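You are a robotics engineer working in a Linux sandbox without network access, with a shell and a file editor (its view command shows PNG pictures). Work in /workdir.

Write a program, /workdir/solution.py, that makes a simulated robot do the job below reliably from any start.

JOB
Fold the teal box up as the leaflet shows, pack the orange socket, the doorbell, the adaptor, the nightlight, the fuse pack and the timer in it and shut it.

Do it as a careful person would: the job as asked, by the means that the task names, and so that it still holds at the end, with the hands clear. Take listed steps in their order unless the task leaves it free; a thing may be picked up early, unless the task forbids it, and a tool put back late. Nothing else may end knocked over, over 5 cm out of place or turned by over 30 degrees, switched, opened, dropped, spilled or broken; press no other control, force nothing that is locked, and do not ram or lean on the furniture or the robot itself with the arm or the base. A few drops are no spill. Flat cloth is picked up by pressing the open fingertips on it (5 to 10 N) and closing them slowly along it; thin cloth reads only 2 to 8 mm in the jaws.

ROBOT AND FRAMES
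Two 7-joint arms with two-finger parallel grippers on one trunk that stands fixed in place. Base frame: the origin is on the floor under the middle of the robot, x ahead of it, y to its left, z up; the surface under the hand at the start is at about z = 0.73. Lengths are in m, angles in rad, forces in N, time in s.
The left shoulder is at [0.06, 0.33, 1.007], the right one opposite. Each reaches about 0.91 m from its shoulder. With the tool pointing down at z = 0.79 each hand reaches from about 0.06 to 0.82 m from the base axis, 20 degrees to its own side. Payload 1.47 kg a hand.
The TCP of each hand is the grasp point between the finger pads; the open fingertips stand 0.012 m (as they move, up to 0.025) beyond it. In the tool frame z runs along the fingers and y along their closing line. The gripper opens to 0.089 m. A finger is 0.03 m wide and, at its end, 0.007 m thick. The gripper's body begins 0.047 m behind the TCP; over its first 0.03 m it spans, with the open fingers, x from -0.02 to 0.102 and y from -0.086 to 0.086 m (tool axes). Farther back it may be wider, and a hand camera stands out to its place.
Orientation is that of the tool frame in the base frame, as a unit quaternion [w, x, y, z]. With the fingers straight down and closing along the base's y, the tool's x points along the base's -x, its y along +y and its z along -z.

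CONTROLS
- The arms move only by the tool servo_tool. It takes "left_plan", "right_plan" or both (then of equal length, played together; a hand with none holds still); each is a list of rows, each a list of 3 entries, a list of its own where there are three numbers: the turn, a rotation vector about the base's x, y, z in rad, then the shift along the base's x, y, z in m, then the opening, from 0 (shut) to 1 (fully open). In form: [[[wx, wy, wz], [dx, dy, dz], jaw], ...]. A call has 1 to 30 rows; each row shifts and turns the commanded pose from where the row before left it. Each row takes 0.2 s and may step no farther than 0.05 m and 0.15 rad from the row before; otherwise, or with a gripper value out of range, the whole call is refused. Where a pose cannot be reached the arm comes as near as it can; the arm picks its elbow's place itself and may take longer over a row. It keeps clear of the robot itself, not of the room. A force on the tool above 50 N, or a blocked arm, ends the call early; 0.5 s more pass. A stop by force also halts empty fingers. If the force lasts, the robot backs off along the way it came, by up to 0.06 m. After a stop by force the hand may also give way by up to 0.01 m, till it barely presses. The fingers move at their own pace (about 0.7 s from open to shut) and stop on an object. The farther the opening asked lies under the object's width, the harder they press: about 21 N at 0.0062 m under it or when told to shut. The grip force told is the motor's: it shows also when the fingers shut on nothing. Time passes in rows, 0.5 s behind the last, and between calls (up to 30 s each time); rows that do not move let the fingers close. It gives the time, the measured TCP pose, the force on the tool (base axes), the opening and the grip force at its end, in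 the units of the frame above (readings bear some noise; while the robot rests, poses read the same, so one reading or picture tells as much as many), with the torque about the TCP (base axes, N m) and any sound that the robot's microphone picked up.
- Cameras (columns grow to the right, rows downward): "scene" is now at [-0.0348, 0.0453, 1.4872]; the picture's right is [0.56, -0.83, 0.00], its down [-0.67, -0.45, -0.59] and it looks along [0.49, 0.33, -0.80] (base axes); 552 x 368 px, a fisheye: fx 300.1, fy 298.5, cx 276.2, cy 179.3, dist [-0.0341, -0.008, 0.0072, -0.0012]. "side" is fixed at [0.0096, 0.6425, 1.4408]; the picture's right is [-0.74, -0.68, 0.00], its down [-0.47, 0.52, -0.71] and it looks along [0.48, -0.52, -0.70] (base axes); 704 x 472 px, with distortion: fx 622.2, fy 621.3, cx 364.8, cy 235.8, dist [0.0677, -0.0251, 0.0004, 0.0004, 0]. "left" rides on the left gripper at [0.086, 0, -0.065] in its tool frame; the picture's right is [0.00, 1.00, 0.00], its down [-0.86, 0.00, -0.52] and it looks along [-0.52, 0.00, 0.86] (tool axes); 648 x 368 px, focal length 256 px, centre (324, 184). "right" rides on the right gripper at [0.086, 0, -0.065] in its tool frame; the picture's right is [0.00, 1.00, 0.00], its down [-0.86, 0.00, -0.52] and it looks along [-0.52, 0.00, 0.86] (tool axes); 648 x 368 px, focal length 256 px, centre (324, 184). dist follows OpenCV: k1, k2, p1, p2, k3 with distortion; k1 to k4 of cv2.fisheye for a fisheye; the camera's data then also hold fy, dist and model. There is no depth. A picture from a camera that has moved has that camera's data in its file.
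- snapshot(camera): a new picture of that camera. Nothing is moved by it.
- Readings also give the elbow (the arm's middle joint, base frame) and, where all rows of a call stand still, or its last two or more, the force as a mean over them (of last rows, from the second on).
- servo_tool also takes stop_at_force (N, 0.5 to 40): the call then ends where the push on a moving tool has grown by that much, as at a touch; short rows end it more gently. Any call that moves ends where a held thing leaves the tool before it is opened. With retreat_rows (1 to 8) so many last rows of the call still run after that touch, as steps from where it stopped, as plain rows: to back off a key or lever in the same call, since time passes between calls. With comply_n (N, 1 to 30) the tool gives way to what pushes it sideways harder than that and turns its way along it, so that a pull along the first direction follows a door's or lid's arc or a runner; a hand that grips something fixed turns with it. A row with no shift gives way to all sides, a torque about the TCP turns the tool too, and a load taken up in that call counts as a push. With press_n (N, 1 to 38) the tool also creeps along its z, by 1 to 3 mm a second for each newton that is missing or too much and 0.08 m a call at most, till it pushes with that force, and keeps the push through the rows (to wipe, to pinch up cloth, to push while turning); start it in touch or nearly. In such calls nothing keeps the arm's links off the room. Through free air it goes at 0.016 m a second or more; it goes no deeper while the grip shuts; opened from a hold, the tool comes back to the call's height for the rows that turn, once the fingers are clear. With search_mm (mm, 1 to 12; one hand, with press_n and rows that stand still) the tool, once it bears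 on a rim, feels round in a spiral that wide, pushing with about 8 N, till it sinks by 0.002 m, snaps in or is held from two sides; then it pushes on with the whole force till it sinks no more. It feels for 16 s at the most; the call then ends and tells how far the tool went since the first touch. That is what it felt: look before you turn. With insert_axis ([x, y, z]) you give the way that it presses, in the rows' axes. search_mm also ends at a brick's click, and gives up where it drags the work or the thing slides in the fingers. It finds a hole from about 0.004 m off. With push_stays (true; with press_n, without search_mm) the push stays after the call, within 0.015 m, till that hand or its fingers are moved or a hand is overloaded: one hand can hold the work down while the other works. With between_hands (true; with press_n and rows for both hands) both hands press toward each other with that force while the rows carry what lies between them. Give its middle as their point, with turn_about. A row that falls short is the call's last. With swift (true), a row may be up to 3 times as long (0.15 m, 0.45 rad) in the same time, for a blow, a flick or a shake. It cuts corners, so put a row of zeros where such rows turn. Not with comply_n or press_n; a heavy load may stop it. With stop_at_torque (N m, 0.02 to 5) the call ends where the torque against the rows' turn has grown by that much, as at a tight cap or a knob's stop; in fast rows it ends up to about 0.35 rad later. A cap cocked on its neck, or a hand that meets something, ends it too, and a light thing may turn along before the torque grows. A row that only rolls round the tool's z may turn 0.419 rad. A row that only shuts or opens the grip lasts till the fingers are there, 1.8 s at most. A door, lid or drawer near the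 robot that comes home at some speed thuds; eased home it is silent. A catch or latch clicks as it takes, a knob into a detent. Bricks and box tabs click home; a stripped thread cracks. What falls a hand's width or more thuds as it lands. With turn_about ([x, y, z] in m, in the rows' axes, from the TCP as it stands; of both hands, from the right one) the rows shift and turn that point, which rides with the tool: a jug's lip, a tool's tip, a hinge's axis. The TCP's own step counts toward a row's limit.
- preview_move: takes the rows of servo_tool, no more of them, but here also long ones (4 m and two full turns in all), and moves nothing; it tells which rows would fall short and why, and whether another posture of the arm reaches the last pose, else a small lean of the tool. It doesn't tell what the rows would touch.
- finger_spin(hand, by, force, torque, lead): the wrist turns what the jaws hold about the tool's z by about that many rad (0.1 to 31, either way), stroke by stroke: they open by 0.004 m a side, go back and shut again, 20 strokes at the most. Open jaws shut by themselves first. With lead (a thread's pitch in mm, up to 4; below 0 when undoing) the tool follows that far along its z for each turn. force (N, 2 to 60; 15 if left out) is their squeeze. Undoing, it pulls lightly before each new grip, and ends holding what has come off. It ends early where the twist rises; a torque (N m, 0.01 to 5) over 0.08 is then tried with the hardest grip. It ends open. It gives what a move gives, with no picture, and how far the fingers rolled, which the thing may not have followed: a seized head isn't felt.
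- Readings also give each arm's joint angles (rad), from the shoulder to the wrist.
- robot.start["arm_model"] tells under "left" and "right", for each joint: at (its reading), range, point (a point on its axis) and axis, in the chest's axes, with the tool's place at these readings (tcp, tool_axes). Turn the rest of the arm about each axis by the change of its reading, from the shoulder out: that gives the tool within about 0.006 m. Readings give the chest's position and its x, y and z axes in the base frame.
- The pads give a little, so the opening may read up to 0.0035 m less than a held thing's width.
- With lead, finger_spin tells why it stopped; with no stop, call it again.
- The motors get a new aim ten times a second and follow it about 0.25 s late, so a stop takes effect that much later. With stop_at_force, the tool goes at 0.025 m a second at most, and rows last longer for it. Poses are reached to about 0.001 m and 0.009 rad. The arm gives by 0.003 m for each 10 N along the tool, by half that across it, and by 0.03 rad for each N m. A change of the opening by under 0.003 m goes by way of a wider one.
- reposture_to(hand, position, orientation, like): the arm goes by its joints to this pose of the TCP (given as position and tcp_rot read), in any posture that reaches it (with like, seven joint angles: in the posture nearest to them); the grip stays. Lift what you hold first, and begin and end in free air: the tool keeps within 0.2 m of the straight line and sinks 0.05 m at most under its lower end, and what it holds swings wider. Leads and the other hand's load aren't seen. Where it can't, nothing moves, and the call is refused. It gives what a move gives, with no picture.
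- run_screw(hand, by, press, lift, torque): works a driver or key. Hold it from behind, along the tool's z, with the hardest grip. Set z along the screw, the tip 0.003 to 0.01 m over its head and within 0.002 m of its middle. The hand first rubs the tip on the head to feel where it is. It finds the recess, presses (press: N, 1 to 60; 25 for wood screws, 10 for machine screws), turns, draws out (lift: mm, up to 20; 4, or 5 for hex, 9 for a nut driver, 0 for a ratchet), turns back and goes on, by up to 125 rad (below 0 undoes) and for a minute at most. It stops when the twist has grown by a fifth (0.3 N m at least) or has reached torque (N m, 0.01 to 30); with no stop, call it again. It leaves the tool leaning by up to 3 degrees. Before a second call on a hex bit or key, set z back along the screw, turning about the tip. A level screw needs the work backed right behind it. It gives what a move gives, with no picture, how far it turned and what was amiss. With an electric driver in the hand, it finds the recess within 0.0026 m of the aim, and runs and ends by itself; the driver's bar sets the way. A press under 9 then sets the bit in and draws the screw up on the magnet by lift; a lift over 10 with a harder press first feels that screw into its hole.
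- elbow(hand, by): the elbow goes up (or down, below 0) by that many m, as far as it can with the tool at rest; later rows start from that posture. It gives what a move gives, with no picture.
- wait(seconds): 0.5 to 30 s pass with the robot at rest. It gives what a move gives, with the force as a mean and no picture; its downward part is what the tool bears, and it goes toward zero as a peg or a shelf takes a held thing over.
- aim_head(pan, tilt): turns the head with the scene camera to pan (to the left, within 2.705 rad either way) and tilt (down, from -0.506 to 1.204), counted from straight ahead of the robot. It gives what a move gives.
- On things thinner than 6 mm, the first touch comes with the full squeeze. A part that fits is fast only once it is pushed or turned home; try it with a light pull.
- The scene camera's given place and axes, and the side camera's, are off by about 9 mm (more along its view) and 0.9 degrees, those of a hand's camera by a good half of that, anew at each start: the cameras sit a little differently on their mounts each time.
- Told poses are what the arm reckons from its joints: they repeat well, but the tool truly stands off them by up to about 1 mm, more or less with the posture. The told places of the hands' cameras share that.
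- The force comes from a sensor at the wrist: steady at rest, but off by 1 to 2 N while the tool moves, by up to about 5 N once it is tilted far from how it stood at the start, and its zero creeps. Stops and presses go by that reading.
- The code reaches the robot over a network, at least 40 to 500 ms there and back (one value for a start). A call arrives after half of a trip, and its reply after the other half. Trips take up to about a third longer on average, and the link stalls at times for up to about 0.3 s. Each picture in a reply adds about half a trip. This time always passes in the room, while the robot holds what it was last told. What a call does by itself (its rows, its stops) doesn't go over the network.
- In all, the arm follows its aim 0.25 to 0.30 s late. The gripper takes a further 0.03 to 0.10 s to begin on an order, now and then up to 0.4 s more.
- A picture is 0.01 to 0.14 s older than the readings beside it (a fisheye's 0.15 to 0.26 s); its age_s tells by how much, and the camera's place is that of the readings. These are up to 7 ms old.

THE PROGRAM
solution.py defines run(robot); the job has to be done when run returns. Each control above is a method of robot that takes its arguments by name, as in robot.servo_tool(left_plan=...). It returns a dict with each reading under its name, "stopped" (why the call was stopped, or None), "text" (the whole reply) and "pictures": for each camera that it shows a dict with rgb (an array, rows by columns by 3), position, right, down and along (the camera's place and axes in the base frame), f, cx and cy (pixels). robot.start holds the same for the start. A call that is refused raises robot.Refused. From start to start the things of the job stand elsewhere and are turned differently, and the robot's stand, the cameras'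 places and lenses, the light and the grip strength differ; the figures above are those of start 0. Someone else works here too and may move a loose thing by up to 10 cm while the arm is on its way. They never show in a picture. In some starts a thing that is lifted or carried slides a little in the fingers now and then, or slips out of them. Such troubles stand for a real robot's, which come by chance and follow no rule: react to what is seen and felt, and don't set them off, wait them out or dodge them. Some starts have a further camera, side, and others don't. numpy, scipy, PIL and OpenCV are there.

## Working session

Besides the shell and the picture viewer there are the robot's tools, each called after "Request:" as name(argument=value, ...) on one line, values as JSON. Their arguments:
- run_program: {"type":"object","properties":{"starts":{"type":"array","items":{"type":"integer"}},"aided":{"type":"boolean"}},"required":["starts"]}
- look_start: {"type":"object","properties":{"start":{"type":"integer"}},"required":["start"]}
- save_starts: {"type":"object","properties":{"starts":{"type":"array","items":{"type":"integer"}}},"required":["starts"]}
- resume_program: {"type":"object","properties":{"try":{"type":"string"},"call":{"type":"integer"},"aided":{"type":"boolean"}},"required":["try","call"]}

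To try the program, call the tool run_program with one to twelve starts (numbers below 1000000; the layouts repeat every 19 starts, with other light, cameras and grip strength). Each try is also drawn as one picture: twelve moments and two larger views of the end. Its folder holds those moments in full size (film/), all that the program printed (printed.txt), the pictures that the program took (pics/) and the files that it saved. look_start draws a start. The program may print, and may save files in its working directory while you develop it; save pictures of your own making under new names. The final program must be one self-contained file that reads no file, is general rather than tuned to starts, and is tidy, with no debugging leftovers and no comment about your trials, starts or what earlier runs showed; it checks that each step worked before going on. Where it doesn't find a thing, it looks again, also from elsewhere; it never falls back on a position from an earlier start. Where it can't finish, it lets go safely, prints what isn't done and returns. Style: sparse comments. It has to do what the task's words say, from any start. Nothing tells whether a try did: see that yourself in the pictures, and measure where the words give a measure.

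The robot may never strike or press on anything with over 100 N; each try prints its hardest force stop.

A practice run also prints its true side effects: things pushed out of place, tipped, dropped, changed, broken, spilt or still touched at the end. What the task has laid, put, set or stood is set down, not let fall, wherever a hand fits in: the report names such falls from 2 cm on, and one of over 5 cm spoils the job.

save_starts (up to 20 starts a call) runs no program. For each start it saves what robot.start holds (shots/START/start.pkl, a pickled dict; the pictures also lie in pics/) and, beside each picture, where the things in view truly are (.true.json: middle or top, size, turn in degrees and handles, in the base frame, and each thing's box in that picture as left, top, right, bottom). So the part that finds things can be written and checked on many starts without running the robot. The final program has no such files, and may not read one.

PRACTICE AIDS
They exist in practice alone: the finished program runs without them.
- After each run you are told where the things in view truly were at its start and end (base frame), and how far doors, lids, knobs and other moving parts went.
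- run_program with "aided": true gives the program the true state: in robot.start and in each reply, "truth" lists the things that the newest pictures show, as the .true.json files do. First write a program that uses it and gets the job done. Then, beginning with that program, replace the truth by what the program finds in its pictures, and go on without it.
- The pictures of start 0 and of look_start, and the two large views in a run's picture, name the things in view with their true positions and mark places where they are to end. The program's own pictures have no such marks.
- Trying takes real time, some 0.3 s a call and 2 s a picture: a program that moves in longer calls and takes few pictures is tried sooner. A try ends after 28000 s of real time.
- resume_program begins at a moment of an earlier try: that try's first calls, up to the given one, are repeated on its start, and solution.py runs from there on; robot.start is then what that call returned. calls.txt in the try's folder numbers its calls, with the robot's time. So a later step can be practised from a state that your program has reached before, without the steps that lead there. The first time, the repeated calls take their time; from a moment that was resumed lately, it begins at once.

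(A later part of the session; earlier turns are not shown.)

```bash
cd /workdir && cat dev/items.py
```

```text
Grip = namedtuple('Grip', 'az lean tilt spare rise shift room', defaults=(0, 0, 0))

# Where the middle of each body goes (u, v, yaw), how the jaws take it, and from how far it is pushed there.
SLOTS = {'nightlight': (41, -50, 0, 0, 27),
         'orange socket': (-36, -49.5, 0, 0, 27),
         'doorbell': (-5, 44.5, 0, 90, 0),
         'fuse pack': (-4, -0.5, 90, 0, 0),
         'adaptor': (-63, 4, 0, 0, 0),
         'timer': (59, 10, 180, 0, 0)}


def span_of(thing, grip):
    return thing.length if grip.az % 180 else thing.width


def hand_at(thing, frame, grip, spare=None):
    """The hand's pose on a thing: open by `spare` mm more than it needs, or else gripping."""
    span = span_of(thing, grip)
    low = 16 * sin(abs(grip.lean)) + (span / 2 + 15) * sin(abs(grip.tilt))
    axes = turn(z=grip.az) @ aim(0, grip.lean, grip.tilt)
    return frame.pose((0, 0, max(9, 4 + low) + grip.rise), axes, span + (spare or 0), (grip.shift, 0, 0), spare is None)


def obstacles(job, but):
    things = [frame.point(job.things[name].shell) for name, frame in job.places.items() if name != but]
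    walls = [job.card.frames[name].point(panel.rim) for name, panel in PANELS.items()]
    points = np.vstack([job.table.leaflet, *things, *walls])
    return points[points[:, 2] > TABLE + 0.008]


def best_grip(job, name, to_pack, missed=()):
    """The best grip on the thing where it lies, or None. To pack it, it has to lie flat and the hand to stand upright."""
    thing, frame, points = job.things[name], job.places[name], obstacles(job, name)
    tight = job.in_tray(frame.origin)
    least = -4 * (not thing.flat) if tight else 2 if to_pack else -9
    spares = (12,) if to_pack and not tight and name not in job.fallen else (12, 6)
    if to_pack:
        grips = [Grip(SLOTS[name][3] + az, 0, 0, spare) for az in (0, 180) for spare in spares if thing.flat]
    elif thing.flat:
        grips = [Grip(az, lean, tilt, spare) for az in range(0, 360, 180 if thing.pins or thing.length > 70 else 90)
                 for lean in (0, -12, 12, -24, 24, -36) for tilt in (0, -10, 10) for spare in spares]
    else:
        grips = [Grip(az, lean, tilt, spare, rise) for az in range(0, 360, 180 if thing.length > 70 else 90)
                 for lean in (0, -15, 15) for tilt in (0, -10, 10) for spare in (18, 8) for rise in (0, 16)]
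    if tight and not to_pack:
        grips = [grip._replace(shift=shift) for grip in grips for shift in (0, -10, 10)]
    ranked = []
    for grip in grips:
        pose = hand_at(thing, frame, grip, grip.spare)
        room = clearance(pose, points)
        if room > least and within_reach('left', pose) and within_reach('left', drawn_back(pose, 120)):
            cost = abs(grip.lean) + 4 * abs(grip.tilt) + abs(angles_of('left', pose)[0] + 20) / 20 + 2 * grip.rise
            cost += (0 if thing.flat else span_of(thing, grip)) + 40 * max(0, 2 - room) + 3 * abs(grip.shift)
            cost += 60 * sum((grip.az - old.az) % 180 == 0 and grip.rise == old.rise for old in missed)
            ranked.append((cost - 2 * min(room, 12) - 1.5 * grip.spare, grip._replace(room=room)))
    return min(ranked)[1] if ranked else None


def close_in(job, name, grip, looks):
    """Brings the open hand over the thing, looking at it on the way. Tells whether it still lies as it did."""
    flat = job.things[name].flat
    for back in (120, 42)[:looks if flat else 1]:
        last = job.places[name]
        pose = drawn_back(hand_at(job.things[name], last, grip, grip.spare), back)
        way = job.way_to(pose if flat else pose._replace(gap=FULL_GAP), 150) if back > 42 else pose
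        if not job.spot_from(name, way):
            job.look_again(name)
            return False
        thing, now = job.things[name], job.places[name]
        if not thing.pins and cos(now.yaw - last.yaw) < 0:
            now = job.places[name] = now.sub((0, 0, 0), turn(z=180))
        if thing.flat != flat or np.linalg.norm(now.origin - last.origin) > 0.012 or cos(now.yaw - last.yaw) < cos(12):
            return False
    return clearance(hand_at(thing, now, grip, grip.spare), obstacles(job, name)) > min(grip.room - 3, 0)


def grasp(job, name, grip):
    """Lowers the hand and shuts it. A fallen thing is taken as it comes, and may prove not to lie flat."""
    thing, frame, fallen = job.things[name], job.places[name], name in job.fallen
    pose, span = hand_at(thing, frame, grip, grip.spare), span_of(thing, grip)
    job.move(left=[drawn_back(pose, back) for back in ((40, 25) if thing.flat else (100, 50))], step=15, rest=0)
    touched = job.move(left=pose, stop_at_force=5)
    if fallen or not touched:
        job.move(left=raised(job.at['left'], 4)._replace(gap=0.) if touched else hand_at(thing, frame, grip), rest=3)
        fits = not touched and span - 5.5 < job.gap('left') < span + 3.5
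        if (fits or fallen) and job.grasps('left', 14, FULL_GAP):
            if not (fits and thing.flat):
                held = job.gap('left') + 3
                job.things[name] = thing.toppled(*((held, thing.width) if grip.az % 180 else (thing.length, held)))
            return True
        job.jaws(left=pose.gap)
    job.move(left=drawn_back(pose, 45), step=15)
    return False


def take(job, name, to_pack):
    """Picks the thing up and gives the grip, or None if no such grip takes it from where it lies."""
    missed = []
    for attempt in range(6):
        grip = best_grip(job, name, to_pack, missed)
        if grip is None or attempt and grip.room < 0 and job.things[name].flat:
            return None
        if close_in(job, name, grip, 1 if attempt in (3, 5) else 2) or attempt > 2 and not job.things[name].flat:
            if grasp(job, name, grip):
                return grip
            missed.append(grip)


def carry(job, name, pose, height):
    """Takes the held thing there over the bare table, round the other things where it can."""
    way = job.way_to(pose, height)
    leg = len(way) - 1 if job.in_tray(way[0].p) else 1
    start, end = way[leg - 1], way[leg]
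    grid, tall = PLAN[::4, ::4].reshape(-1, 3), obstacles(job, name)
    x, y, _ = grid.T
    inner = (x > max(0.3, job.table.edge + 0.05)) & (y < 0.47) & (y > min(start.p[1], end.p[1]) - 0.03)
    turns = np.vstack([(start.p + end.p) / 2, grid[inner & job.on_table(grid)]])
    turns[:, 2] = turns[0, 2]
    tall, cost = KDTree(tall[tall[:, 2] > TABLE + 0.07, :2]), 0
    for point in (start.p, end.p):
        passed = np.linspace(point, turns, 16)
        risk = np.clip((job.things[name].length / 2 + 20 - job.room_around(name, passed)) / 25, 0, 1)
        risk += np.maximum(0.125 - tall.query(passed[..., :2])[0], 0) * 200
        cost += np.linalg.norm(turns - point, axis=1) * (1 + 6 * risk.mean(0))
    middle = Pose(turns[cost.argmin()], aim(*(angles_of('left', start) + angles_of('left', end)) / 2), 0.)
    if cost.argmin() and within_reach('left', middle) and not job.in_tray(end.p):
        way.insert(leg, middle)
    job.travel(left=way)


def set_down(job, name, grip, frame):
    """Lowers the held thing till it touches and lets go, unless it has met something well above its place."""
    thing = job.things[name]
    pose = hand_at(thing, frame, grip)
    job.move(left=raised(pose, 28), step=15, rest=0)
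    job.move(left=raised(pose, -4), stop_at_force=4)
    if job.at['left'].p[2] > pose.p[2] + 0.013 and thing.flat:
        return False
    job.jaws(left=span_of(thing, grip) + 4)
    job.move(left=drawn_back(job.at['left'], 28), step=15, rest=0)
    job.places[name] = frame
    return True


def in_the_way(job, points):
    """Whether any of the points lies where the blank is, or where it will slide and be folded."""
    corners = [job.box.point([(u, v, 0) for u in (-150, 150) for v in (-330, 205)]),
               folding_place(job.table).point([(u, v, 0) for u in (-330, 330) for v in (-400, 225)])]
    zone = cv2.convexHull(np.vstack(corners)[:, :2].astype(np.float32))
    return any(cv2.pointPolygonTest(zone, tuple(p[:2]), False) > 0 for p in points)


def free_spot(job, name, grip):
    """A place out of the way of the folding, with room around it for the fingers."""
    thing, points, start = job.things[name], obstacles(job, name), job.places[name].origin
    points = points[points[:, 1] > 0.1]
    room = cv2.distanceTransform(job.table.bare, cv2.DIST_L2, 3) * 0.005
    x, y = PLAN[..., 0], PLAN[..., 1]
    usable = (y > 0.27) & (y < 0.46) & (x > max(0.3, job.table.edge + 0.05)) & (x < 0.72) & (room > 0.02)
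    upright = Grip(SLOTS[name][3] + grip.az // 180 * 180, 0, 0, 12)
    ranked = [(-99, None)]
    for point in PLAN[::3, ::3][usable[::3, ::3]]:
        for az in (0, -45, -90, 45) if thing.flat else (0,):
            frame = Frame(point, turn(z=az - grip.az))
            poses, shell = [hand_at(thing, frame, g, 12) for g in (grip, upright)], frame.point(thing.shell[::3])
            if not (within_reach('left', poses[0]) and np.linalg.norm(wrist_of('left', poses[1])) > 0.25):
                continue
            if in_the_way(job, shell - (0, 0.012, 0)):
                continue
            apart = np.linalg.norm(shell[:, None] - points[::2], axis=2).min() * 1000
            worth = min(apart - 8, 30, *(clearance(pose, points) + 10 for pose in poses))
            ranked.append((worth - 40 * np.linalg.norm(point - start) - 300 * max(0, point[1] - 0.42), frame))
    worth, frame = likeliest(ranked)
    if worth < -5:
        raise Failed(f'there is no room to put the {name} aside')
    return frame


def put_aside(job, name, grip=None):
    """Sets the thing down on a free spot; a toppled one on the slant, so that it sinks onto a broad face."""
    grip = grip or take(job, name, False)
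    if grip is None:
        return
    thing, height = job.things[name], (job.at['left'].p[2] - TABLE) * 1000
    grip = grip._replace(tilt=0) if thing.flat else Grip(grip.az, 0, -45, 12)
    for attempt in range(3):
        goal = free_spot(job, name, grip)
        carry(job, name, raised(hand_at(thing, goal, grip), 35 if thing.flat else 55),
              height + (75 if job.in_tray(job.at['left'].p) else 38))
        if set_down(job, name, grip, goal):
            return job.look_again(name)
        job.table.bare[np.linalg.norm(PLAN - goal.origin, axis=2) < 0.04] = 0
    raise Failed(f'the {name} could not be put aside')


def shove(job, name):
    """Pushes a thing that the jaws can't get round out from between the others. Tells whether there was a way."""
    thing, frame, points = job.things[name], job.places[name], obstacles(job, name)
    ranked = [(-99, None)]
    for az, by, turned in product(range(0, 360, 90), (25, 40, 55), (90, -90)):
        along = frame.sub((0, 0, 0), turn(z=az))
        behind = along.local(frame.point(thing.shell))[:, 0].min() - 11
        way = [along.pose((behind + x, 0, 7), aim(turned)) for x in (-6, by, by - 5)]
        passed = [frame.carried(along, along.sub((x, 0, 0))) for x in (by / 4, by / 2, by)]
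        x, y, _ = passed[-1].origin
        if (job.table.edge + 0.05 < x < max(0.68, frame.origin[0]) and y < 0.47 and clearance(way[0], points) > 0
                and all(within_reach('left', pose) for pose in way)):
            room = max(clearance(hand_at(thing, passed[-1], Grip(a, 0, 0, 12), 12), points) for a in (0, 180))
            hit = min(0, *(job.room_around(name, place.point(thing.shell)).min() for place in passed))
            awkward = abs(angles_of('left', way[0])[0] + 20) / 90
            ranked.append((min(room, 8) + 2 * hit - by / 20 - awkward, (way, passed[-1])))
    merit, plan = likeliest(ranked)
    if merit < -20:
        return False
    way, job.places[name] = plan
    job.travel(left=job.way_to(raised(way[0], 50), 80))
    if not job.move(left=way[0], stop_at_force=4):
        job.move(left=way[1:], stop_at_force=8)
    job.look_again(name)
    return True


def make_room(job, name):
    """Puts the thing aside or, if it is hemmed in, a neighbour that is easier to grip."""
    grips = {other: (best_grip(job, other, False), apart) for other, apart in job.neighbours(name).items()}
    ease, other = max((min(grip.room, 2) - 10 * apart if grip else -99, other) for other, (grip, apart) in grips.items())
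    if ease > -1 or job.in_tray(job.places[name].origin) or not shove(job, name):
        handle(job, put_aside, other)


def handle(job, action, name):
    try:
        action(job, name)
    except Slipped:
        job.fallen.add(name)
        job.things[name] = THINGS[name]
        job.places[name] = Frame.on_table(*job.at['left'].p[:2], job.places[name].yaw)
        job.look_again(name)


def misplaced(job):
    """The things that lie in the way, or can't be packed from where they lie."""
    return [name for name, frame in job.places.items()
            if best_grip(job, name, True) is None or in_the_way(job, frame.point(job.things[name].shell))]


def clear_space(job):
    def ease(name):
        grip = best_grip(job, name, False)
        return min(grip.room, 2) if grip else -99, job.places[name].origin[1]
    for attempt in range(10):
        names = misplaced(job)
        if not names:
            return
        make_room(job, max(names, key=ease))


def space_cleared(job):
    return not misplaced(job)


def choose_slot(job, name, grip, blocked):
    """The thing's slot in the box's frame and its push: near its own if there is room, else elsewhere, at need on top."""
    def room(frame):
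        pose = hand_at(thing, frame, grip, 4)
        return min(thing.beside(frame, lying).min(), clearance(pose, around)) if within_reach('left', pose) else -99

    def room_on_top(frame):
        feet = frame.point([(x * thing.length, y * thing.width, 0) for x in (-0.25, 0.25) for y in (-0.25, 0.25)])
        borne = np.any([job.things[other].beside(job.places[other], feet) < 0 for other in job.packed], 0).all()
        above = lying[lying[:, 2] > frame.origin[2] + 0.002]
        pose = hand_at(thing, frame, grip, 4)
        return min(thing.beside(frame, above).min(initial=9), clearance(pose, around)) if borne else -99

    def options(z, turns=(0, 90, 180, 270), span=200, step=3):
        judge, front, cost = (room, 60, 0) if z == CARD else (room_on_top, 35, 4)
        for turned in turns:
            low, high = np.sort(thing.shell @ turn(z=turned).T, 0)[[0, -1]]
            for x, y in product(np.arange(max(-81 - low[0], u - span), min(81.5 - high[0], u + span), step),
                                np.arange(max(-63 - low[1], v - span), min(front - high[1], v + span), step)):
                tried = any(np.linalg.norm(np.subtract(place, (x, y, z))) < 5 * len(blocked) - 5 for place in blocked)
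                space = 0 if tried else judge(job.box.sub((x, y, z), turn(z=turned)))
                if space > 1:
                    yield min(space, 5) - cost - np.hypot(x - u, y - v) / 20, ((x, y, z), turned, 0)
    thing, (u, v, yaw, _, push) = THINGS[name], SLOTS[name]
    if not job.packed:
        return (u, v, CARD), yaw, push
    around = obstacles(job, name)
    around = around[np.linalg.norm(around - job.box.origin, axis=1) < 0.25]
    lying = np.vstack([job.places[other].point(points) for other in job.packed
                       for points in (job.things[other].top, job.things[other].shell)])
    own = job.box.sub((u, v, CARD), turn(z=yaw))
    if push and len(blocked) < 2 and min(room(own.sub((0, push, 0))), thing.beside(own, lying).min()) > -1.5:
        return (u, v, CARD), yaw, push
    ranked = list(options(CARD, [yaw], 6, 1)) or [*options(CARD), *options(UPPER_LAYER)]
    if not ranked:
        raise Failed(f'there is no room in the box for the {name}')
    return likeliest(ranked)[1]


def push_home(job, name, slot, by):
    thing, axes = THINGS[name], job.at['left'].axes

    def finger(off, z):
        return slot.pose((thing.pins / 4, thing.width / 2 + 12 + off, z), slot.axes.T @ axes)
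    job.move(left=[finger(by + 7, 37)] * 2 + [finger(by + 7, 9)], step=15)
    job.move(left=finger(0, 9), step=5)
    job.move(left=[finger(5, 11), finger(5, 35)], step=15, rest=0)


def pack(job, name, blocked):
    """Notes the thing as packed if it is then seen in its slot, and the slot as blocked if it doesn't go down."""
    thing, grip = THINGS[name], take(job, name, True)
    if grip is None:
        return make_room(job, name) if best_grip(job, name, False) or not job.in_tray(job.places[name].origin) else None
    if not job.things[name].flat:
        return put_aside(job, name, grip)
    place, yaw, push = choose_slot(job, name, grip, blocked)
    above = hand_at(thing, job.box.sub(place, turn(z=yaw)).sub((0, push, 68 - place[2])), grip)
    carry(job, name, above, 70 + (job.places[name].origin[2] - TABLE) * 1000)
    job.measure({})
    slot, box = job.box.sub(place, turn(z=yaw)), job.box
    if not set_down(job, name, grip, slot.sub((0, push, 0))):
        blocked.append(place)
        job.put_back('left')
        return job.look_again(name)
    if push:
        push_home(job, name, slot, push)
    views = job.views_from(left=job.lifted('left', 150)._replace(gap=FULL_GAP))
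    job.measure({}, views=views + [job.view('right')])
    slot = job.places[name] = slot.carried(box, job.box)
    if not job.spot(name, views, close=True):
        job.fallen.add(name)
        job.look_again(name)
    if job.things[name].flat and thing.beside(slot, job.places[name].point(thing.shell)).max() < 6:
        job.packed.append(name)


def pack_all(job):
    job.travel(right=job.box.pose((-270, 20, 200), aim(180), FULL_GAP))
    for name in SLOTS:
        blocked = []
        for attempt in range(9):
            if name in job.packed:
                break
            handle(job, partial(pack, blocked=blocked), name)
            may_stay = attempt > (4 if job.things[name].flat else 7) and job.in_tray(job.places[name].origin)
            if may_stay and name not in job.packed:
                job.packed.append(name)
        if name not in job.packed:
            raise Failed(f'the {name} could not be packed')
```

```bash
cd /workdir && cat dev/fold.py
```

```text
HAND = {1: 'left', -1: 'right'}
SIDES, WINGS = [('side', 1), ('side', -1)], [('wing', 1), ('wing', -1)]
EARS = [('ear', su, sv) for sv in (1, -1) for su in (1, -1)]


def facing(s, outward=0, lean=30):
    """Axes of the hand on side s, leaning away from the other hand, with its camera toward it."""
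    return aim(-90 * s, outward * s, lean * s)


def look_down(job, scans, *states):
    return job.look({hand: job.box.pose((0, 125 * s, 105), facing(s, lean=38), FULL_GAP) for s, hand in HAND.items()},
                    scans, SIDES + EARS, states)


def slide_blank(job):
    """Holds the blank between fingers at both its ends and slides it."""
    def stop(box, s, out, z=None):
        v = (176.5 if s > 0 else 301.6) + 16 + out
        return box.pose((0, s * v, levels[s] if z is None else z), facing(s, lean=0), 36)
    box, goal, levels = job.box, folding_place(job.table), {}
    job.travel(**{hand: [job.lifted(hand, 150), stop(box, s, -35, 130), stop(box, s, -35, 15)] for s, hand in HAND.items()})
    for s, hand in HAND.items():
        job.move(**{hand: stop(box, s, -35, -6)}, stop_at_force=3)
        levels[s] = box.local(job.at[hand].p)[2] - tip_depth(36) - 2.6
    job.both(lambda s: [stop(box, s, -35, 12), stop(box, s, 7, 12), stop(box, s, 7), stop(box, s, -2)], step=12)
    count = int(max(np.linalg.norm(goal.origin - box.origin) / 0.01, abs(goal.yaw - box.yaw) / 2)) + 2
    way = [Frame(box.origin + k * (goal.origin - box.origin), turn(z=box.yaw + k * (goal.yaw - box.yaw)))
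           for k in np.linspace(0, 1, count)]
    job.both(lambda s: [stop(frame, s, -2) for frame in way] + [stop(goal, s, 7), stop(goal, s, 7, 20)], step=20)
    job.card = Card(goal)


def stands_at(job, goal):
    return np.linalg.norm(job.box.origin - goal.origin) < 0.014 and abs(job.box.yaw - goal.yaw) < 5


def blank_placed(job):
    look_down(job, {})
    return stands_at(job, folding_place(job.table))


def lift_sides(job):
    """Squeezes the blank between two pads, which then rise with the edges of the side walls."""
    def pad(s, u, z):
        return box.pose((u * s, 0, z), facing(s, 8, 35), 44.4, at=(-15, -22.2, -1.5))

    def height(s):
        return (job.measured(HAND[s]).p[2] - pad(s, 0, 0).p[2]) * 1000

    def squeeze():
        return (job.force('left') - job.force('right')) @ box.axes[:, 0] / 2
    box = job.box
    job.travel(**{hand: [pad(s, 147, 70), pad(s, 147, 12)] for s, hand in HAND.items()})
    for s, hand in HAND.items():
        job.move(**{hand: pad(s, 147, -8)}, stop_at_force=3)
    floor = {s: height(s) + 0.3 for s in HAND}
    job.both(lambda s: pad(s, 147, floor[s]))
    zero, u, sag, last = squeeze(), 140, {1: 0, -1: 0}, 0
    for force, z in ((0, 0), (6, 0), (10, 0), (14, 5), (19, 7), (21, 9), (20, 14), (17, 20), (13, 26), (9, 33)):
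        if force:
            u -= (force - squeeze() + zero) / 1.5 + np.sqrt(48.5 ** 2 - last ** 2) - np.sqrt(48.5 ** 2 - z ** 2)
        job.both(lambda s: pad(s, max(u, 112), floor[s] + z + sag[s]), step=10, rest=0)
        last = z
        for s in HAND if force else ():
            sag[s] += 0.9 * (floor[s] + z - height(s))
    job.both(lambda s: pad(s, 147, floor[s] + 20), step=10)


def fold_sides(job):
    def pad(s, angle, out=0, up=0):
        if angle <= 90:
            u, z = 89.9 + 48.5 * cos(angle) + 1.5 * sin(angle), 48.5 * sin(angle) - 8.5
        else:
            u, z = 91.5 + 38 * cos(angle) + 1.5 * sin(angle), 1.5 + 38 * sin(angle) - 1.5 * cos(angle)
        axes = facing(s, np.interp(angle, [0, 90, 160], [14, 10, 20]))
        return box.pose(((u + out) * s, 0, max(z, 5) + up), axes, 32, at=(-15, -16, -1.5))
    box = job.box
    job.travel(**{hand: [pad(s, 18, 10, 75), pad(s, 18, 10, 20)] for s, hand in HAND.items()})
    job.both(lambda s: [pad(s, 18, 9)] + [pad(s, angle) for angle in np.linspace(18, 140, 22)], rest=2)
    job.wait(30)
    job.both(lambda s: [pad(s, angle) for angle in range(140, 65, -8)] + [pad(s, 68, 5, 70)])


def sides_stand(job, usual, least):
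    """At the near side wall the right wrist stands nearly straight and may have flipped, so it is swung back."""
    job.move(left=job.lifted('left', 130), right=job.lifted('right', 130))
    job.swing('right', job.box.pose((0, -150, 130), facing(-1, lean=38)), (15, 0, 0, 145, 60, 42, -123))
    angles = look_down(job, dict.fromkeys(SIDES, range(0, usual + 30, 5)), dict.fromkeys(SIDES, usual))
    return min(angles[name] for name in SIDES) > least


def fold_ear(job, su, sv):
    """One hand holds the side wall while the other sweeps its ear inward, beyond square."""
    def holder(u, v, z, gap=40, **how):
        return box.pose((u * su, -v * sv, z), facing(-sv), gap, **how)

    def finger(u, v, z=28.7):
        return box.swung((u * su, v * sv, 48), turn(y=lean)).pose((u * su, v * sv, z), facing(sv))

    def sweep(angle):
        return finger(91.5 - 36 * sin(angle) + 1.5 * cos(angle) + 9 * np.tanh(4 * cos(angle)),
                      71 + 36 * cos(angle) + 1.5 * sin(angle) + 13 * np.tanh(2.5 * sin(angle)))
    box, folding, holding = job.box, HAND[sv], HAND[-sv]
    most = (150 if sv > 0 else 160) + 5 * (job.card.angles['ear', su, sv] > 45)
    lean = np.clip(200 * (0.29 - box.point((126 * su, 0, 0))[0]), 0, 12)
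    job.travel(**{holding: holder(93, 40, 100), folding: finger(126, 105, 100)})
    job.move(**{holding: [holder(93, 30, 50), holder(91.5, 30, 25)], folding: [finger(126, 105, 50), finger(126, 105)]},
             step=20)
    job.move(**{holding: holder(91.5, 30, 25, 3, grip=True)}, rest=3)
    job.move(**{folding: [sweep(angle) for angle in np.linspace(0, most, 20)]}, rest=2)
    if sv < 0:
        job.wait(15)
    job.move(**{folding: [sweep(angle) for angle in range(most, 60, -12)] + [finger(60, 115, 100)]})
    job.move(**{holding: [holder(91.5, 30, 25)] * 4 + [holder(91.5, 40, 100)]})


def ear_in(job, su, sv):
    """A front ear has to stay a little short of square, a back ear a little beyond."""
    name, (usual, least) = ('ear', su, sv), (77, 62) if sv > 0 else (96, 89)
    return look_down(job, {name: range(0, 121, 5)}, {name: usual})[name] > least


def side_grip(box, u, v, z, gap=3, **how):
    return box.pose((u, v, z), aim(-90, 0, -22), gap, **how)


def inner_tip(box, v, z, gap, lean=0, **how):
    """The left hand with the tip of the finger on the tray's side at this place."""
    return box.pose((0, v, z), aim(0, 0, lean), gap, at=(0, gap / 2, 0), **how)


def roll_front(job):
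    """Raises the front wall from below, rolls it over the ears and pinches the inner wall against it."""
    def knuckle(v, z, lean=30):
        return box.pose((0, v, z), aim(0, 0, lean), at=(0, 13, -13.3))

    def behind(angle):
        lean, share = np.interp(angle, [45, 100], [30, 10]), np.interp(angle, [45, 70], [0, 1])
        edge = knuckle(74.5 + 97 * cos(angle), 1.5 + 97 * sin(angle), lean)
        face = box.pose((0, 74.5 + 80 * cos(angle) + 1.5 * sin(angle), 1.5 + 80 * sin(angle) - 1.5 * cos(angle)),
                        aim(0, 0, lean), at=(0, 7, 0.7))
        return edge._replace(p=edge.p + share * (face.p - edge.p))
    box, job.clicks = job.box, 0
    holder, tip = partial(side_grip, box), partial(inner_tip, box)
    job.travel(right=[box.pose((60, -130, 130), aim(-90), 40), holder(93, -32, 120, 40)],
               left=[box.pose((0, 190, 130), aim(0)), knuckle(190, 80)])
    job.move(right=[holder(93, -22, 50, 40), holder(91.5, -22, 25, 40)], left=knuckle(190, 21), step=20)
    job.move(right=holder(91.5, -22, 25, grip=True), rest=3)
    if not job.grasps('right', 1.2, 6):
        raise Failed('the side wall was missed')
    job.move(right=holder(88.5, -22, 60, grip=True), step=15)
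    job.move(left=behind(12), step=8)
    slid = job.move(left=[behind(angle) for angle in range(16, 45, 4)], right=holder(91.5, -22, 25, grip=True),
                    step=8, stop_at_force=9)
    job.held.clear()
    if slid:
        raise Failed('the tray has slid in the jaws')
    job.move(left=[behind(angle) for angle in range(50, 101, 5)])
    job.move(left=[tip(58, 78, 0, 8), tip(50, 72, 0, 6), tip(44, 65, 0, 3), tip(40, 58, 0), tip(39, 56, 0, -3)])
    job.move(left=[tip(39, 56, gap, -3) for gap in range(8, 57, 8)], rest=2)
    job.move(left=[tip(39, 51, 56), tip(39, 45, 56)])
    job.move(left=[tip(39, 43, 45), tip(40, 38, 41), tip(42, 32, 38)])
    job.move(left=[tip(45, 26, 35), tip(47, 20, 32), tip(48, 13, 32), tip(49, 7, 32)])
    job.move(left=[tip(52, 7.5, 26), tip(55, 8, 21, grip=True)], rest=4)
    for k in range(1, 5):
        job.move(left=tip(55 + 2 * k, 8 + k, 21 - 2 * k, grip=True), rest=3)
    if not 6 < job.gap('left') < 12:
        raise Failed('the inner wall does not close against the front wall')


def fold_front(job):
    """Light strokes down the double wall push its tabs into their slots, where they click; a press seats them."""
    def astride(z, gap):
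        return inner_tip(job.box, 65.3, z, 9)._replace(gap=gap)

    def on_top(z):
        return job.box.pose((0, 70.5, z), aim(0))
    if job.card.angles['top'] > 45 and job.card.angles['front'] > 80:
        take_front(job)
    else:
        roll_front(job)
    for squeeze in (7.5, 7, 6):
        if job.clicks < 2:
            job.move(left=[astride(12, 18)] * 3 + [astride(22, 18), astride(22, 13), astride(22, squeeze)], step=8, rest=4)
            job.move(left=astride(8, squeeze), step=2, rest=3)
            job.jaws(left=18)
    job.jaws(left=40, right=40, rest=3)
    job.move(left=job.shifted('left', (0, 0, 60)), right=job.lifted('right', 145))
    if job.clicks:
        job.move(left=[on_top(70)] * 4 + [on_top(62)])
        job.move(left=on_top(30), stop_at_force=25)


def front_locked(job):
    locked = {'front': 89.5, 'top': 87, 'inner': 92, **dict.fromkeys(SIDES + EARS[:2], 89)}
    poses = {hand: job.box.pose((0, v, 130), aim(90 * SIDE[hand]), FULL_GAP) for hand, v in zip(HANDS, (100, -130))}
    angles = job.look(poses, {'front': range(0, 96, 5)}, SIDES + EARS[2:], (locked, {'front': 45, 'top': 60, 'inner': 50}))
    return angles['front'] > 85 and angles['top'] > 70 and job.clicks > 0


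def look_at_lid(job, scans, state, v=-170):
    return job.look({'left': job.box.pose((0, 80, 160), aim(90, 0, 20), FULL_GAP),
                     'right': job.box.pose((50, v, 250), aim(0), FULL_GAP)},
                    {'back': range(0, 71, 3), **scans}, ['lid'], (state,))


def tipped(box, angle):
    return box.swung((0, 76, 0), turn(x=-angle))


def front_grip(box, gap=9, up=0, lean=0):
    """The left hand astride the front wall; it grips unless a gap is given."""
    return box.pose((lean * (1.3 + up / 52), 71.5, 16 + abs(lean) / 4 + up), aim(0, lean), gap, grip=gap == 9)


def take_front(job, lean=0):
    box = job.box
    job.travel(left=[job.lifted('left', 130), front_grip(box, 40, 100, lean), front_grip(box, 40, 45, lean)])
    job.move(left=[front_grip(box, gap, 0, lean) for gap in (40, 20, 9)], step=20, rest=3)
    if not job.grasps('left', 6, 13):
        raise Failed('the front wall was missed')


def leave_front(job, lean=0):
    job.move(left=[front_grip(job.box, 36, 0, lean)] * 4 + [front_grip(job.box, 36, 50, lean)], step=20, rest=0)


def fold_back(job):
    """Tips the tray till a finger fits under the flap, and with it swings the lid and the back wall up."""
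    def knuckle(v, z):
        return box.pose((0, v, z), aim(0, 0, -45), at=(0, -13, -13.3))

    def behind(angle):
        along, across = np.array([0, -cos(angle), sin(angle)]), np.array([0, -sin(angle), -cos(angle)])
        hinge = (0, -74, 1.5) + 1.5 * across
        edge = knuckle(*(hinge + 212 * along)[1:])
        face = box.pose(hinge + np.interp(angle, [60, 90], [195, 165]) * along, aim(0, 0, -45), at=(0, -7, 0.7))
        return edge._replace(p=edge.p + np.interp(angle, [45, 70], [0, 1]) * (face.p - edge.p))
    box = job.box
    job.travel(right=[box.pose((0, -250, 150), aim(0)), knuckle(-325, 80)])
    job.move(right=knuckle(-325, 28), step=20)
    take_front(job)
    job.move(left=[front_grip(tipped(box, angle)) for angle in (2, 4, 6, 8)])
    job.move(right=behind(7), step=12)
    job.move(left=[front_grip(tipped(box, angle)) for angle in (6, 4, 2, 0)], right=[behind(a) for a in range(10, 41, 5)])
    job.move(right=[behind(angle) for angle in range(45, 106, 5)])
    job.wait(30)
    job.move(right=[behind(angle) for angle in range(100, 39, -10)])
    job.move(right=[knuckle(-290, 130), knuckle(-330, 200)])
    leave_front(job)


def back_up(job):
    return look_at_lid(job, {'lid': range(-4, 41, 4)}, {'back': 44, 'lid': 7})['back'] > 30


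def lid_frame(box, back, lid):
    """Origin in the lid's hinge, x along it, y out of the lid's inner face, z toward the flap."""
    return box.sub((0, -74 - 49 * cos(back), 1.5 + 49 * sin(back)), turn(x=90 - lid))


def flap_frame(lid, angle):
    return lid.sub((0, 0, 138), turn(x=-angle))


def wing_frame(lid, su, angle):
    return lid.swung((87 * su, 0, 0), turn(z=su * angle))


def fold_wings(job):
    """Tips the tray till the lid stands upright, and rolls each wing inward in the jaws."""
    def held(angle, gap=3, out=0, behind=0):
        return wing_frame(lid, su, angle).pose((su * (112 + out), -behind, 96 + out / 3), aim(90 - 90 * su, 20 * su),
                                               gap, grip=gap == 3)
    box, angles = job.box, job.card.angles
    job.travel(right=box.pose((0, -330, 250), aim(0)))
    take_front(job)
    job.move(left=[front_grip(tipped(box, angle)) for angle in range(5, 41, 5)])
    for su in (su for su in (1, -1) if angles['wing', su] < 35):
        x = min(0.40 - 0.04 * su, job.table.foot(np.array([-0.15, 0.1])).min() - (0.24 if su > 0 else 0.13))
        shown = tipped(Frame((x, -0.05, TABLE + 0.02), np.eye(3)), 40)
        lid, start = lid_frame(shown, angles['back'] + 2, angles['back'] + angles['lid'] + 2), angles['wing', su]
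        job.move(left=front_grip(shown), step=15)
        job.travel(right=[held(0, 60, 0, 130), held(0, 60, 45, 80), held(start, 60, 45)])
        job.move(right=held(start, 60), step=25)
        job.move(right=[held(start, gap) for gap in (45, 30, 15, 3)], rest=3)
        job.move(right=[held(angle) for angle in np.linspace(start, 108, 17)], rest=2)
        job.move(right=[held(angle) for angle in np.linspace(108, 55, 9)])
        job.move(right=[held(55, 20)] * 3 + [held(55, 20, 45), held(0, 20, 45), held(0, 20, 45, 80), held(0, 20, 0, 130)])
    job.travel(right=box.pose((0, -310, 230), aim(0)))
    job.move(left=[front_grip(tipped(box, angle)) for angle in range(40, -1, -5)], step=15)
    leave_front(job)


def wings_in(job):
    angles = look_at_lid(job, dict.fromkeys(WINGS, range(0, 91, 6)), dict.fromkeys(WINGS, 55))
    return min(angles[name] for name in WINGS) > 35


def fold_flap(job):
    def held(angle, gap=3, out=10):
        share = angle / 115
        lid = lid_frame(box, back - 11 * share, back + job.card.angles['lid'] - 5 * share)
        return flap_frame(lid, angle).pose((0, 0, out), aim(0), gap, grip=gap == 3)
    box, back, start = job.box, job.card.angles['back'], job.card.angles['flap']
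    take_front(job, -30)
    job.travel(right=[box.pose((0, -330, 250), aim(0), 60), held(start, 60, 70)])
    job.move(right=held(start, 60), step=20)
    job.move(right=[held(start, gap) for gap in (45, 30, 15, 3)], rest=3)
    job.move(right=[held(angle) for angle in np.linspace(start, 115, 20)], rest=5)
    job.move(right=[held(angle) for angle in np.linspace(115, 60, 10)])
    job.move(right=[held(60, 40)] * 4 + [held(60, 40, 70), box.pose((0, -200, 260), aim(0), 40)], step=20)
    leave_front(job, -30)


def flap_in(job):
    return look_at_lid(job, {'flap': range(0, 91, 6)}, {'back': 39, 'flap': 60}, -260)['flap'] > 40


def turn_box(job):
    """Carries the box by its front wall to where that wall faces the robot."""
    box, goal = job.box, packing_place(job.table)
    job.travel(right=over(0.35, -0.44, 270, -90))
    take_front(job, -30)
    way = [Frame(box.origin + k * (goal.origin - box.origin) + (0, 0, 0.004), turn(z=box.yaw + k * (goal.yaw - box.yaw)))
           for k in np.linspace(0, 1, 16)]
    job.move(left=[front_grip(frame, lean=-30) for frame in way + [goal]], step=15)
    job.settle(Card(goal, job.card.angles))
    leave_front(job, -30)


def look_across(job, scans, states=()):
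    return job.look({hand: job.box.pose((170 * s, 0, 180), aim(90 - 90 * s), FULL_GAP) for s, hand in HAND.items()},
                    scans, ['back', 'lid'], states)


def box_turned(job):
    look_across(job, {})
    return stands_at(job, packing_place(job.table))


def all_packed(job):
    look_across(job, {})
    return len(job.packed) == len(THINGS)


def lower_lid(job):
    """Each hand pushes a wing beyond square and, with the lid's edge in its fork, leads it into the tray."""
    def fork(su, lid_angle, wing=99, off=0, up=0):
        lid = lid_frame(box, min(89, back + (lid_angle - first) * 0.8), lid_angle)
        axes = aim(90 - su * np.interp(lid_angle, [51, 110], [125, 120]), 18 * su,
                   np.interp(lid_angle, [51, 110, 160], [-23, 0, 8]))
        gap = np.interp(lid_angle, [51, 65, 80, 125, 145, 162], [39, 32, 30, 31, 38, 40])
        gap += np.interp(lid_angle - first, [0, 14], [12, 0]) + off / 2
        p = wing_frame(lid, su, wing).point((su * (87 + np.interp(lid_angle, [145, 162], [24, 14])), -1.5, 100))
        return box.pose(box.local(p) + (su * off, 0, up), axes, gap, at=(-16, -su * gap / 2, 0))
    if job.box.origin[0] < packing_place(job.table).origin[0] - 0.03:
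        turn_box(job)
        look_across(job, {})
    box, back = job.box, job.card.angles['back']
    first = back + job.card.angles['lid']
    job.travel(**{hand: [fork(s, first, 55, 40, 110), fork(s, first, 55, 40)] for s, hand in HAND.items()})
    job.both(lambda s: [fork(s, first, wing) for wing in np.linspace(55, 99, 8)], step=8, rest=2)
    job.both(lambda s: [fork(s, angle) for angle in np.linspace(first, 126, 21)[1:]], rest=2)
    if job.both(lambda s: [fork(s, angle) for angle in range(129, 163, 3)], stop_at_force=8):
        job.both(lambda s: [fork(s, angle) for angle in range(130, 79, -5)] + [fork(s, 80, 55), fork(s, 80, 55, 40)], step=15)
        raise Failed('a wing does not go into the tray')
    job.wait(20)
    job.both(lambda s: [fork(s, 162, off=6, up=up) for up in (0, 8, 16)] + [fork(s, 162, off=30, up=70)], step=8)


def lid_turn(job):
    """How far the lid has come round from lying flat; at 180 degrees it is shut."""
    return job.card.angles['back'] + job.card.angles['lid']


def lid_beyond(job, least):
    states = [{'back': back, 'lid': lid, 'flap': flap, **dict.fromkeys(WINGS, wing)}
              for back, lid, flap, wing in ((45, 20, 61, 56), (90, 63, 61, 88), (88, 91, 88, 88))]
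    look_across(job, {'lid': range(0, 96, 5)}, states)
    return lid_turn(job) > least


def tuck_flap(job):
    """The right hand holds the lid ajar and backs the box, the left bends the flap in and presses the lid down."""
    def brace(ajar, off=0):
        top, foot = box.local(lid_frame(box, 90, 180 - ajar).point((0, -1.5, 68))), np.array([0, -75.5 - off, 28])
        d = top - foot
        return box.pose((top + foot) / 2, aim(180, 0, -np.degrees(np.arctan2(d[2], d[1]))), min(np.linalg.norm(d), FULL_GAP))

    def tuck(ajar, angle, off=0):
        flap = flap_frame(lid_frame(box, 90, 180 - ajar), angle)
        axes = aim(90, 20, np.interp(angle, [60, 100], [35, 18]))
        return box.pose(box.local(flap.point((0, -1.5 - off, 19))), axes, at=(-16, 0, 0))

    def top(z, u=0):
        return box.pose((u, 48, z), aim(90))
    if lid_turn(job) < 135:
        lower_lid(job)
        if not lid_beyond(job, 135):
            raise Failed('the lid does not stay down')
    box, ajar = job.box, np.clip(182 - lid_turn(job), 14, 22)
    if lid_turn(job) < 170:
        above = brace(30, 6)
        job.travel(left=box.pose((40, 110, 190), aim(90, 20, 30)),
                   right=[above._replace(p=above.p + (0, -0.05, 0.13)), raised(above, 50)])
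        job.swing('left', job.at['left'], (112, -50, -57, 160, -73, 54, -57))
        job.move(right=[above, brace(ajar + 5, 3), brace(ajar + 2), brace(ajar)], step=8)
        job.move(left=[tuck(ajar, 60, 25)] + [tuck(ajar, angle) for angle in range(60, 133, 4)], step=15, rest=3)
        lower = np.linspace(ajar, 14, 5)[1:]
        job.move(left=[tuck(angle, 132) for angle in lower], right=[brace(angle) for angle in lower], rest=2)
        away = tuck(14, 112)._replace(p=tuck(14, 112).p + box.axes @ (0, 0.025, 0.008))
        job.move(left=[tuck(14, angle) for angle in range(120, 87, -8)] + [away, raised(away, 50)], step=10)
    job.move(left=[top(130), top(98)])
    if job.move(left=top(52), stop_at_force=10) and box.local(job.at['left'].p)[2] - tip_depth(0) > 60:
        raise Failed('the flap does not go in')
    job.wait(30)
    job.move(left=[top(57), top(120), top(140, 130)], step=12,
             right=[job.shifted('right', box.axes @ by) for by in ((0, -12, 12), (0, -30, 100), (-130, -30, 120))])
```

```bash
cd /workdir && cat dev/dbg.py
```

```text
# ---- development aids
TEST_TUMBLE=globals().get('TEST_TUMBLE',0)
import time, pickle, base64, zlib, sys, traceback
np.set_printoptions(precision=1, suppress=True, linewidth=250)
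def log(*a):
    with open('log.txt','a') as f: print(*a,file=f)
NAMES={'front':'front wall','top':'wall top','inner':'inner wall','back':'back wall','lid':'lid','flap':'lid flap'}
for su,w in ((1,'left'),(-1,'right')):
    NAMES['side',su]=w+' side'; NAMES['wing',su]=w+' lid wing'; NAMES['ear',su,1]=w+' front ear'; NAMES['ear',su,-1]=w+' back ear'
LID=['back','lid','flap']+WINGS
def short(n): return ''.join(w[0] for w in NAMES[n].split())
class Spy:
    drop=None
    def dropping(s,kw):
        rows=[list(r) for r in kw['left_plan']]; gone=np.cumsum([np.linalg.norm(r[1]) for r in rows]); left,s.drop=s.drop,None
        if rows[-1][2]>0: return s.servo_tool(**kw)
        if gone[-1]<left:
            r=s.servo_tool(**kw); s.drop=left-gone[-1]; return r
        k=int(np.argmax(gone>=left)); rows=rows[:k+2]
        for r in rows[k:]: r[2]=min(1,(s.width+8)/88.8)
        s.servo_tool(**{**kw,'left_plan':rows}); r=dict(s.servo_tool(left_plan=[[[0,0,0],[0,0,0],0]]*3)); log('   FORCED DROP',s.calls)
        r['stopped']='held thing'; r['text']+=f'\nstopped in row {len(rows)} the held thing left'; return r
    def __init__(s,robot,calls): s.r,s.calls,s.start,s.Refused,s.truth,s.shots=robot,calls,robot.start,robot.Refused,{},[]
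    def __getattr__(s,k):
        def call(**kw):
            if k=='servo_tool' and s.drop is not None and 'left_plan' in kw and 'right_plan' not in kw: return s.dropping(kw)
            s.calls+=1; r=getattr(s.r,k)(**kw)
            if k!='snapshot':
                with open('trace.pkl','ab') as f: pickle.dump((s.calls,k,kw,{a:b for a,b in r.items() if a not in ('pictures','truth')}),f)
            s.seen={t['name']:t for t in r.get('truth',[])}; s.truth.update(s.seen); return r
        return call
def plain(x):
    if isinstance(x,Frame): return ('F',x.origin,x.axes)
    if isinstance(x,Card): return ('C',plain(x.box),x.angles)
    if isinstance(x,Table): return ('T',vars(x))
    if isinstance(x,Mounts): return ('M',x.values,x.weight)
    if isinstance(x,Pose): return ('P',*x)
    if isinstance(x,Thing): return ('G',vars(x))
    if isinstance(x,dict): return {k:plain(v) for k,v in x.items()}
    return x
def unplain(x):
    if isinstance(x,dict): return {k:unplain(v) for k,v in x.items()}
    if isinstance(x,tuple) and x and isinstance(x[0],str):
        if x[0]=='F': return Frame(*x[1:])
        if x[0]=='C': return Card(unplain(x[1]),x[2])
        if x[0]=='M': t=Mounts(x[1]); t.weight=x[2]; return t
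        if x[0]=='P': return Pose(*x[1:])
        if x[0]=='G': t=Thing.__new__(Thing); vars(t).update(x[1]); return t
        if x[0]=='T': t=Table.__new__(Table); vars(t).update(x[1]); return t
    return x
def true_item(t,th):
    return Frame((*t['centre'][:2],TABLE),turn(z=t['yaw']-90*(t['size'][1]>t['size'][0]))).sub((-th.pins/2,0,0))
class Dbg(Job):
    def __init__(s,robot):
        super().__init__(Spy(robot,0)); s.step=0
        s.aided='truth' in robot.start; s.drops=0; s.rng=np.random.default_rng(int(robot.start['pictures']['left']['rgb'].sum()) if robot.start.get('pictures',{}).get('left') else 0)
        if STATE:
            d=min((unplain(pickle.loads(zlib.decompress(base64.b64decode(x)))) for x in STATE),key=lambda d:sum(np.linalg.norm(d['at'][h].p-robot.start[h+'_position']) for h in HANDS)); s.robot.calls=d.pop('calls'); d.pop('start',0); vars(s).update(d); s.step=globals().get('STEP',s.step)
            if isinstance(s.mounts,dict): s.mounts=Mounts(np.concatenate([s.mounts[h] for h in HANDS])); s.mounts.weight*=20
    def save(s):
        d={k:v for k,v in vars(s).items() if k not in ('robot','state','aided','rng')}; d['calls']=s.robot.calls; d['start']={k:v for k,v in s.robot.start.items() if 'joint' in k}
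        pickle.dump(plain(d),open(f'state{s.step}.pkl','wb'))
    def move(s,**k):
        hands=[h for h in HANDS if h in k]; f=sys._getframe(1)
        while f.f_code.co_name in ('both','travel','jaws','views_from','look','measured_from'): f=f.f_back
        try: return super().move(**k)
        finally: s.rep(f'{f.f_code.co_name}:{f.f_lineno}',hands)
    def rep(s,tag,hands=HANDS):
        st=s.state; t=f"[{s.robot.calls} {st['time_s']:.0f}] {tag}"; F=s.box if s.card else Frame.on_table(0,0,0)
        for h in hands:
            p=F.local(st[h+'_position'])
            t+=f" |{h[0]} {p} e{p-F.local(s.at[h].p)} F{s.force(h)@F.axes} g{s.gap(h):.1f} J{np.degrees(st[h+'_joint angles']).round().astype(int)}"
        for l in st['text'].split('\n'):
            if 'out of reach' in l or not l.startswith(('left','right','time','chest','head','truth')): t+=' || '+('touch' if 'as much as was asked' in l else l[:170])
        log(t)
    def view(s,hand):
        pic=s.call('snapshot',camera=hand)['pictures'][hand]
        v=View(hand,pic,s.mounts.values); v.n=s.robot.calls
        pickle.dump(dict(hand=hand,pic={**pic,'rgb':cv2.imencode('.png',pic['rgb'])[1]},mount=s.mounts.values,truth=s.robot.truth,card=plain(s.card),at=plain(s.at),places=plain(s.places)),open(f'v{v.n:04d}.pkl','wb'))
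        return v
    def grasps(s,hand,least,most):
        ok=super().grasps(hand,least,most)
        if ok and s.gap(hand)>14 and s.rng.random()<DROPS*(1 if s.step>2 else .4) and s.drops<4:
            s.robot.width=s.gap(hand); s.robot.drop=s.rng.uniform(.04,.5 if s.step>2 else .25); s.drops+=1
        if ok and hand=='left' and s.gap(hand)<14 and s.step in (11,13) and s.rng.random()<BOXDROPS and s.drops<2:
            s.robot.width=s.gap(hand)+10; s.robot.drop=s.rng.uniform(.03,.12 if s.step==13 else .3); s.drops+=1
        return ok
    def travel(s,**ways):
        way=ways.get('left')
        if s.step==14 and 'left' in s.held and isinstance(way,list) and s.in_tray(way[-1].p) and not s.in_tray(s.at['left'].p) and s.drops<4 and s.rng.random()<TRAYDROPS:
            total=np.linalg.norm(np.diff([s.at['left'].p]+[p.p for p in way],axis=0),axis=1).sum(); u=s.box.local(way[-1].p)[0]
            s.robot.width=s.gap('left'); s.robot.drop=total-s.rng.uniform(.025,(135-u)/1000); s.drops+=1
        super().travel(**ways)
    def true_card(s):
        T=s.robot.truth; b=T['teal box']
        return Card(Frame.on_table(*b['centre'][:2],(b['yaw'])%360-180),{**s.card.angles,**{n:T['teal box '+w]['now'] for n,w in NAMES.items() if 'teal box '+w in s.fresh}})
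    def refresh(s,cams):
        s.fresh={}
        for c in cams:
            try: s.robot.snapshot(camera=c); s.fresh.update(s.robot.seen)
            except s.robot.Refused: pass
    def peek(s,tag,*hands):
        if not PEEK: return
        s.fresh={}
        for h in hands or HANDS: s.view(h); s.fresh.update(s.robot.seen)
        if s.aided:
            c=s.true_card(); log('   peek',tag,s.box.local(c.box.origin)[:2],round(c.box.yaw-s.box.yaw,1),' '.join(f'{short(n)}={c.angles[n]:.0f}' for n in NAMES if 'teal box '+NAMES[n] in s.fresh and abs(c.angles[n])>.5))
    def tell(s,tag,cams=('left','right','scene')):
        if not s.aided: return
        s.refresh(cams); T=s.fresh; t=''
        for n,w in (('teal box lid','lid'),('teal box lid flap','flap'),('teal box front wall','front'),('teal box','base'),('teal box inside','in')):
            if n in T: t+=f' {w}{s.box.local(T[n]["centre"]) if "centre" in T[n] else ""}'
        log('   tell',tag,t,' '.join(f'{short(n)}={T["teal box "+NAMES[n]]["now"]:.0f}' for n in LID+SIDES+EARS[2:] if 'teal box '+NAMES[n] in T))
    def measure(s,scans,loose=(),states=(),views=None):
        s.fresh={}
        if not views:
            views=[]
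            for h in HANDS: views.append(s.view(h)); s.fresh.update(s.robot.seen)
        else: s.fresh=dict(s.robot.seen)
        before=s.card; t0=time.process_time()
        pickle.dump(dict(card=plain(s.card),scans=scans,loose=loose,states=states,views=[v.n for v in views]),open(f'm{s.robot.calls:04d}.pkl','wb'))
        try: super().measure(scans,loose,states,views)
        except Failed:
            log('   LOST')
            if not (s.aided and TRUST): raise
        t=f'   fit {s.robot.calls} {s.box.origin[:2]*1000} {s.box.yaw:.1f} sup{s.card.support(views)} {time.process_time()-t0:.0f}s '.replace('np.int64','')
        if s.aided:
            c=s.true_card()
            log(t,'err',c.box.local(s.box.origin)[:2],round(s.box.yaw-c.box.yaw,1),' '.join(f'{short(n)}={s.card.angles[n]:.0f}/{c.angles[n]:.0f}' for n in NAMES if (n in scans or 'teal box '+NAMES[n] in s.fresh) and (n in scans or abs(c.angles[n]-s.card.angles[n])>3.5)))
            if TRUST: s.card=Card(s.box if np.linalg.norm(c.box.local(s.box.origin))<2 and abs(s.box.yaw-c.box.yaw)<1 else c.box,c.angles)
        else: log(t,' '.join(f'{short(n)}={s.card.angles[n]:.0f}' for n in NAMES if abs(s.card.angles[n])>.5))
        return s.card.angles
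    def spot(s,name,views,close=False):
        old=s.places.get(name); t0=time.process_time(); ok=super().spot(name,views,close); t=f'   spot {name} {ok} '; th=s.things[name]
        if name in s.fallen: t+=f'fallen v{views[0].n} {time.process_time()-t0:.0f}s '+('up ' if th is THINGS[name] else 'down ' if th.flat else f'BLOT {th.length:.0f}x{th.width:.0f} ')
        if ok and old and np.linalg.norm(old.origin-s.places[name].origin)>.008: t+=f'MOVED {1000*np.linalg.norm(old.origin-s.places[name].origin):.0f} '
        if ok:
            f=s.places[name]; t+=f'{f.origin[:2]*1000} {f.yaw:.0f}'+(f' tray{s.box.local(f.origin)}' if s.in_tray(f.origin) else '')
            if name in s.robot.truth:
                g=true_item(s.robot.truth[name],THINGS[name]); per=360 if THINGS[name].pins else 180
                t+=f' err {g.local(f.origin)[:2]} {(f.yaw-g.yaw+per/2)%per-per/2:.0f}'+(f' z{(f.origin[2]-TABLE)*1000+th.height/2:.0f}/{s.robot.truth[name]["centre"][2]*1000-730:.0f}' if name in s.fallen else '')
        log(t); return ok
def print(*a,p=print,**k):
    p(*a,**k)
    if not k: log('   PRINT',*a)
def tumble(job):
    def drop(job,name):
        grip=take(job,name,True)
        if not grip: return
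        other=job.rng.choice([n for n in THINGS if n!=name]); mode=job.rng.integers(3); f=job.places[other]; th=THINGS[name]
        at=Frame.on_table(*(np.clip(f.origin[:2]+job.rng.normal(size=2)*.02,(.36,.2),(.6,.4))),job.rng.uniform(-30,30)-grip.az)
        pose=raised(hand_at(th,at,grip._replace(tilt=(0,-50,-65)[mode])),45)
        job.travel(left=[job.lifted('left',75),pose]); job.move(left=job.at['left']._replace(gap=span_of(th,grip)+20)) ; job.held.clear()
        job.jaws(left=0); log('   FORCED DROP',name,mode,job.robot.calls); raise Slipped()
    for name in job.rng.permutation(list(THINGS))[:4]:
        name=str(name); handle(job,drop,name); clear_space(job); log('   CLEARED',space_cleared(job))
if TEST_TUMBLE: STEPS=STEPS[:2]+(('tumble',tumble,lambda j:True),)
def run(robot):
    job=Dbg(robot)
    try:
        for k in range(job.step,min(UNTIL if UNTIL>0 else job.step-UNTIL,len(STEPS))):
            job.step=k; job.save(); name,act,check=STEPS[k]; log(f'== {k} {name} call {job.robot.calls} t {job.state["time_s"]:.0f}')
            def checked(job):
                ok=check(job)
                if not ok: log('   NOT DONE')
                return ok
            carry_out(job,name,act,checked)
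            if k==0: log('   table',round(job.table.edge,3),job.table.line*1000,job.table.leaflet[0]*1000,job.mounts.values,job.box.origin*1000,job.box.yaw)
        job.step=k+1; job.save(); log('== END',job.robot.calls,job.state['time_s'])
    except Exception as e:
        log('== FAILED',repr(e) if isinstance(e,Failed) else traceback.format_exc()); job.refresh(('side','scene','left','right')); job.let_go()
```

```bash
cd /workdir && dev/mk traydrops=0.3 && wc solution.py
```

```text
  1967  12200 102590 solution.py
```

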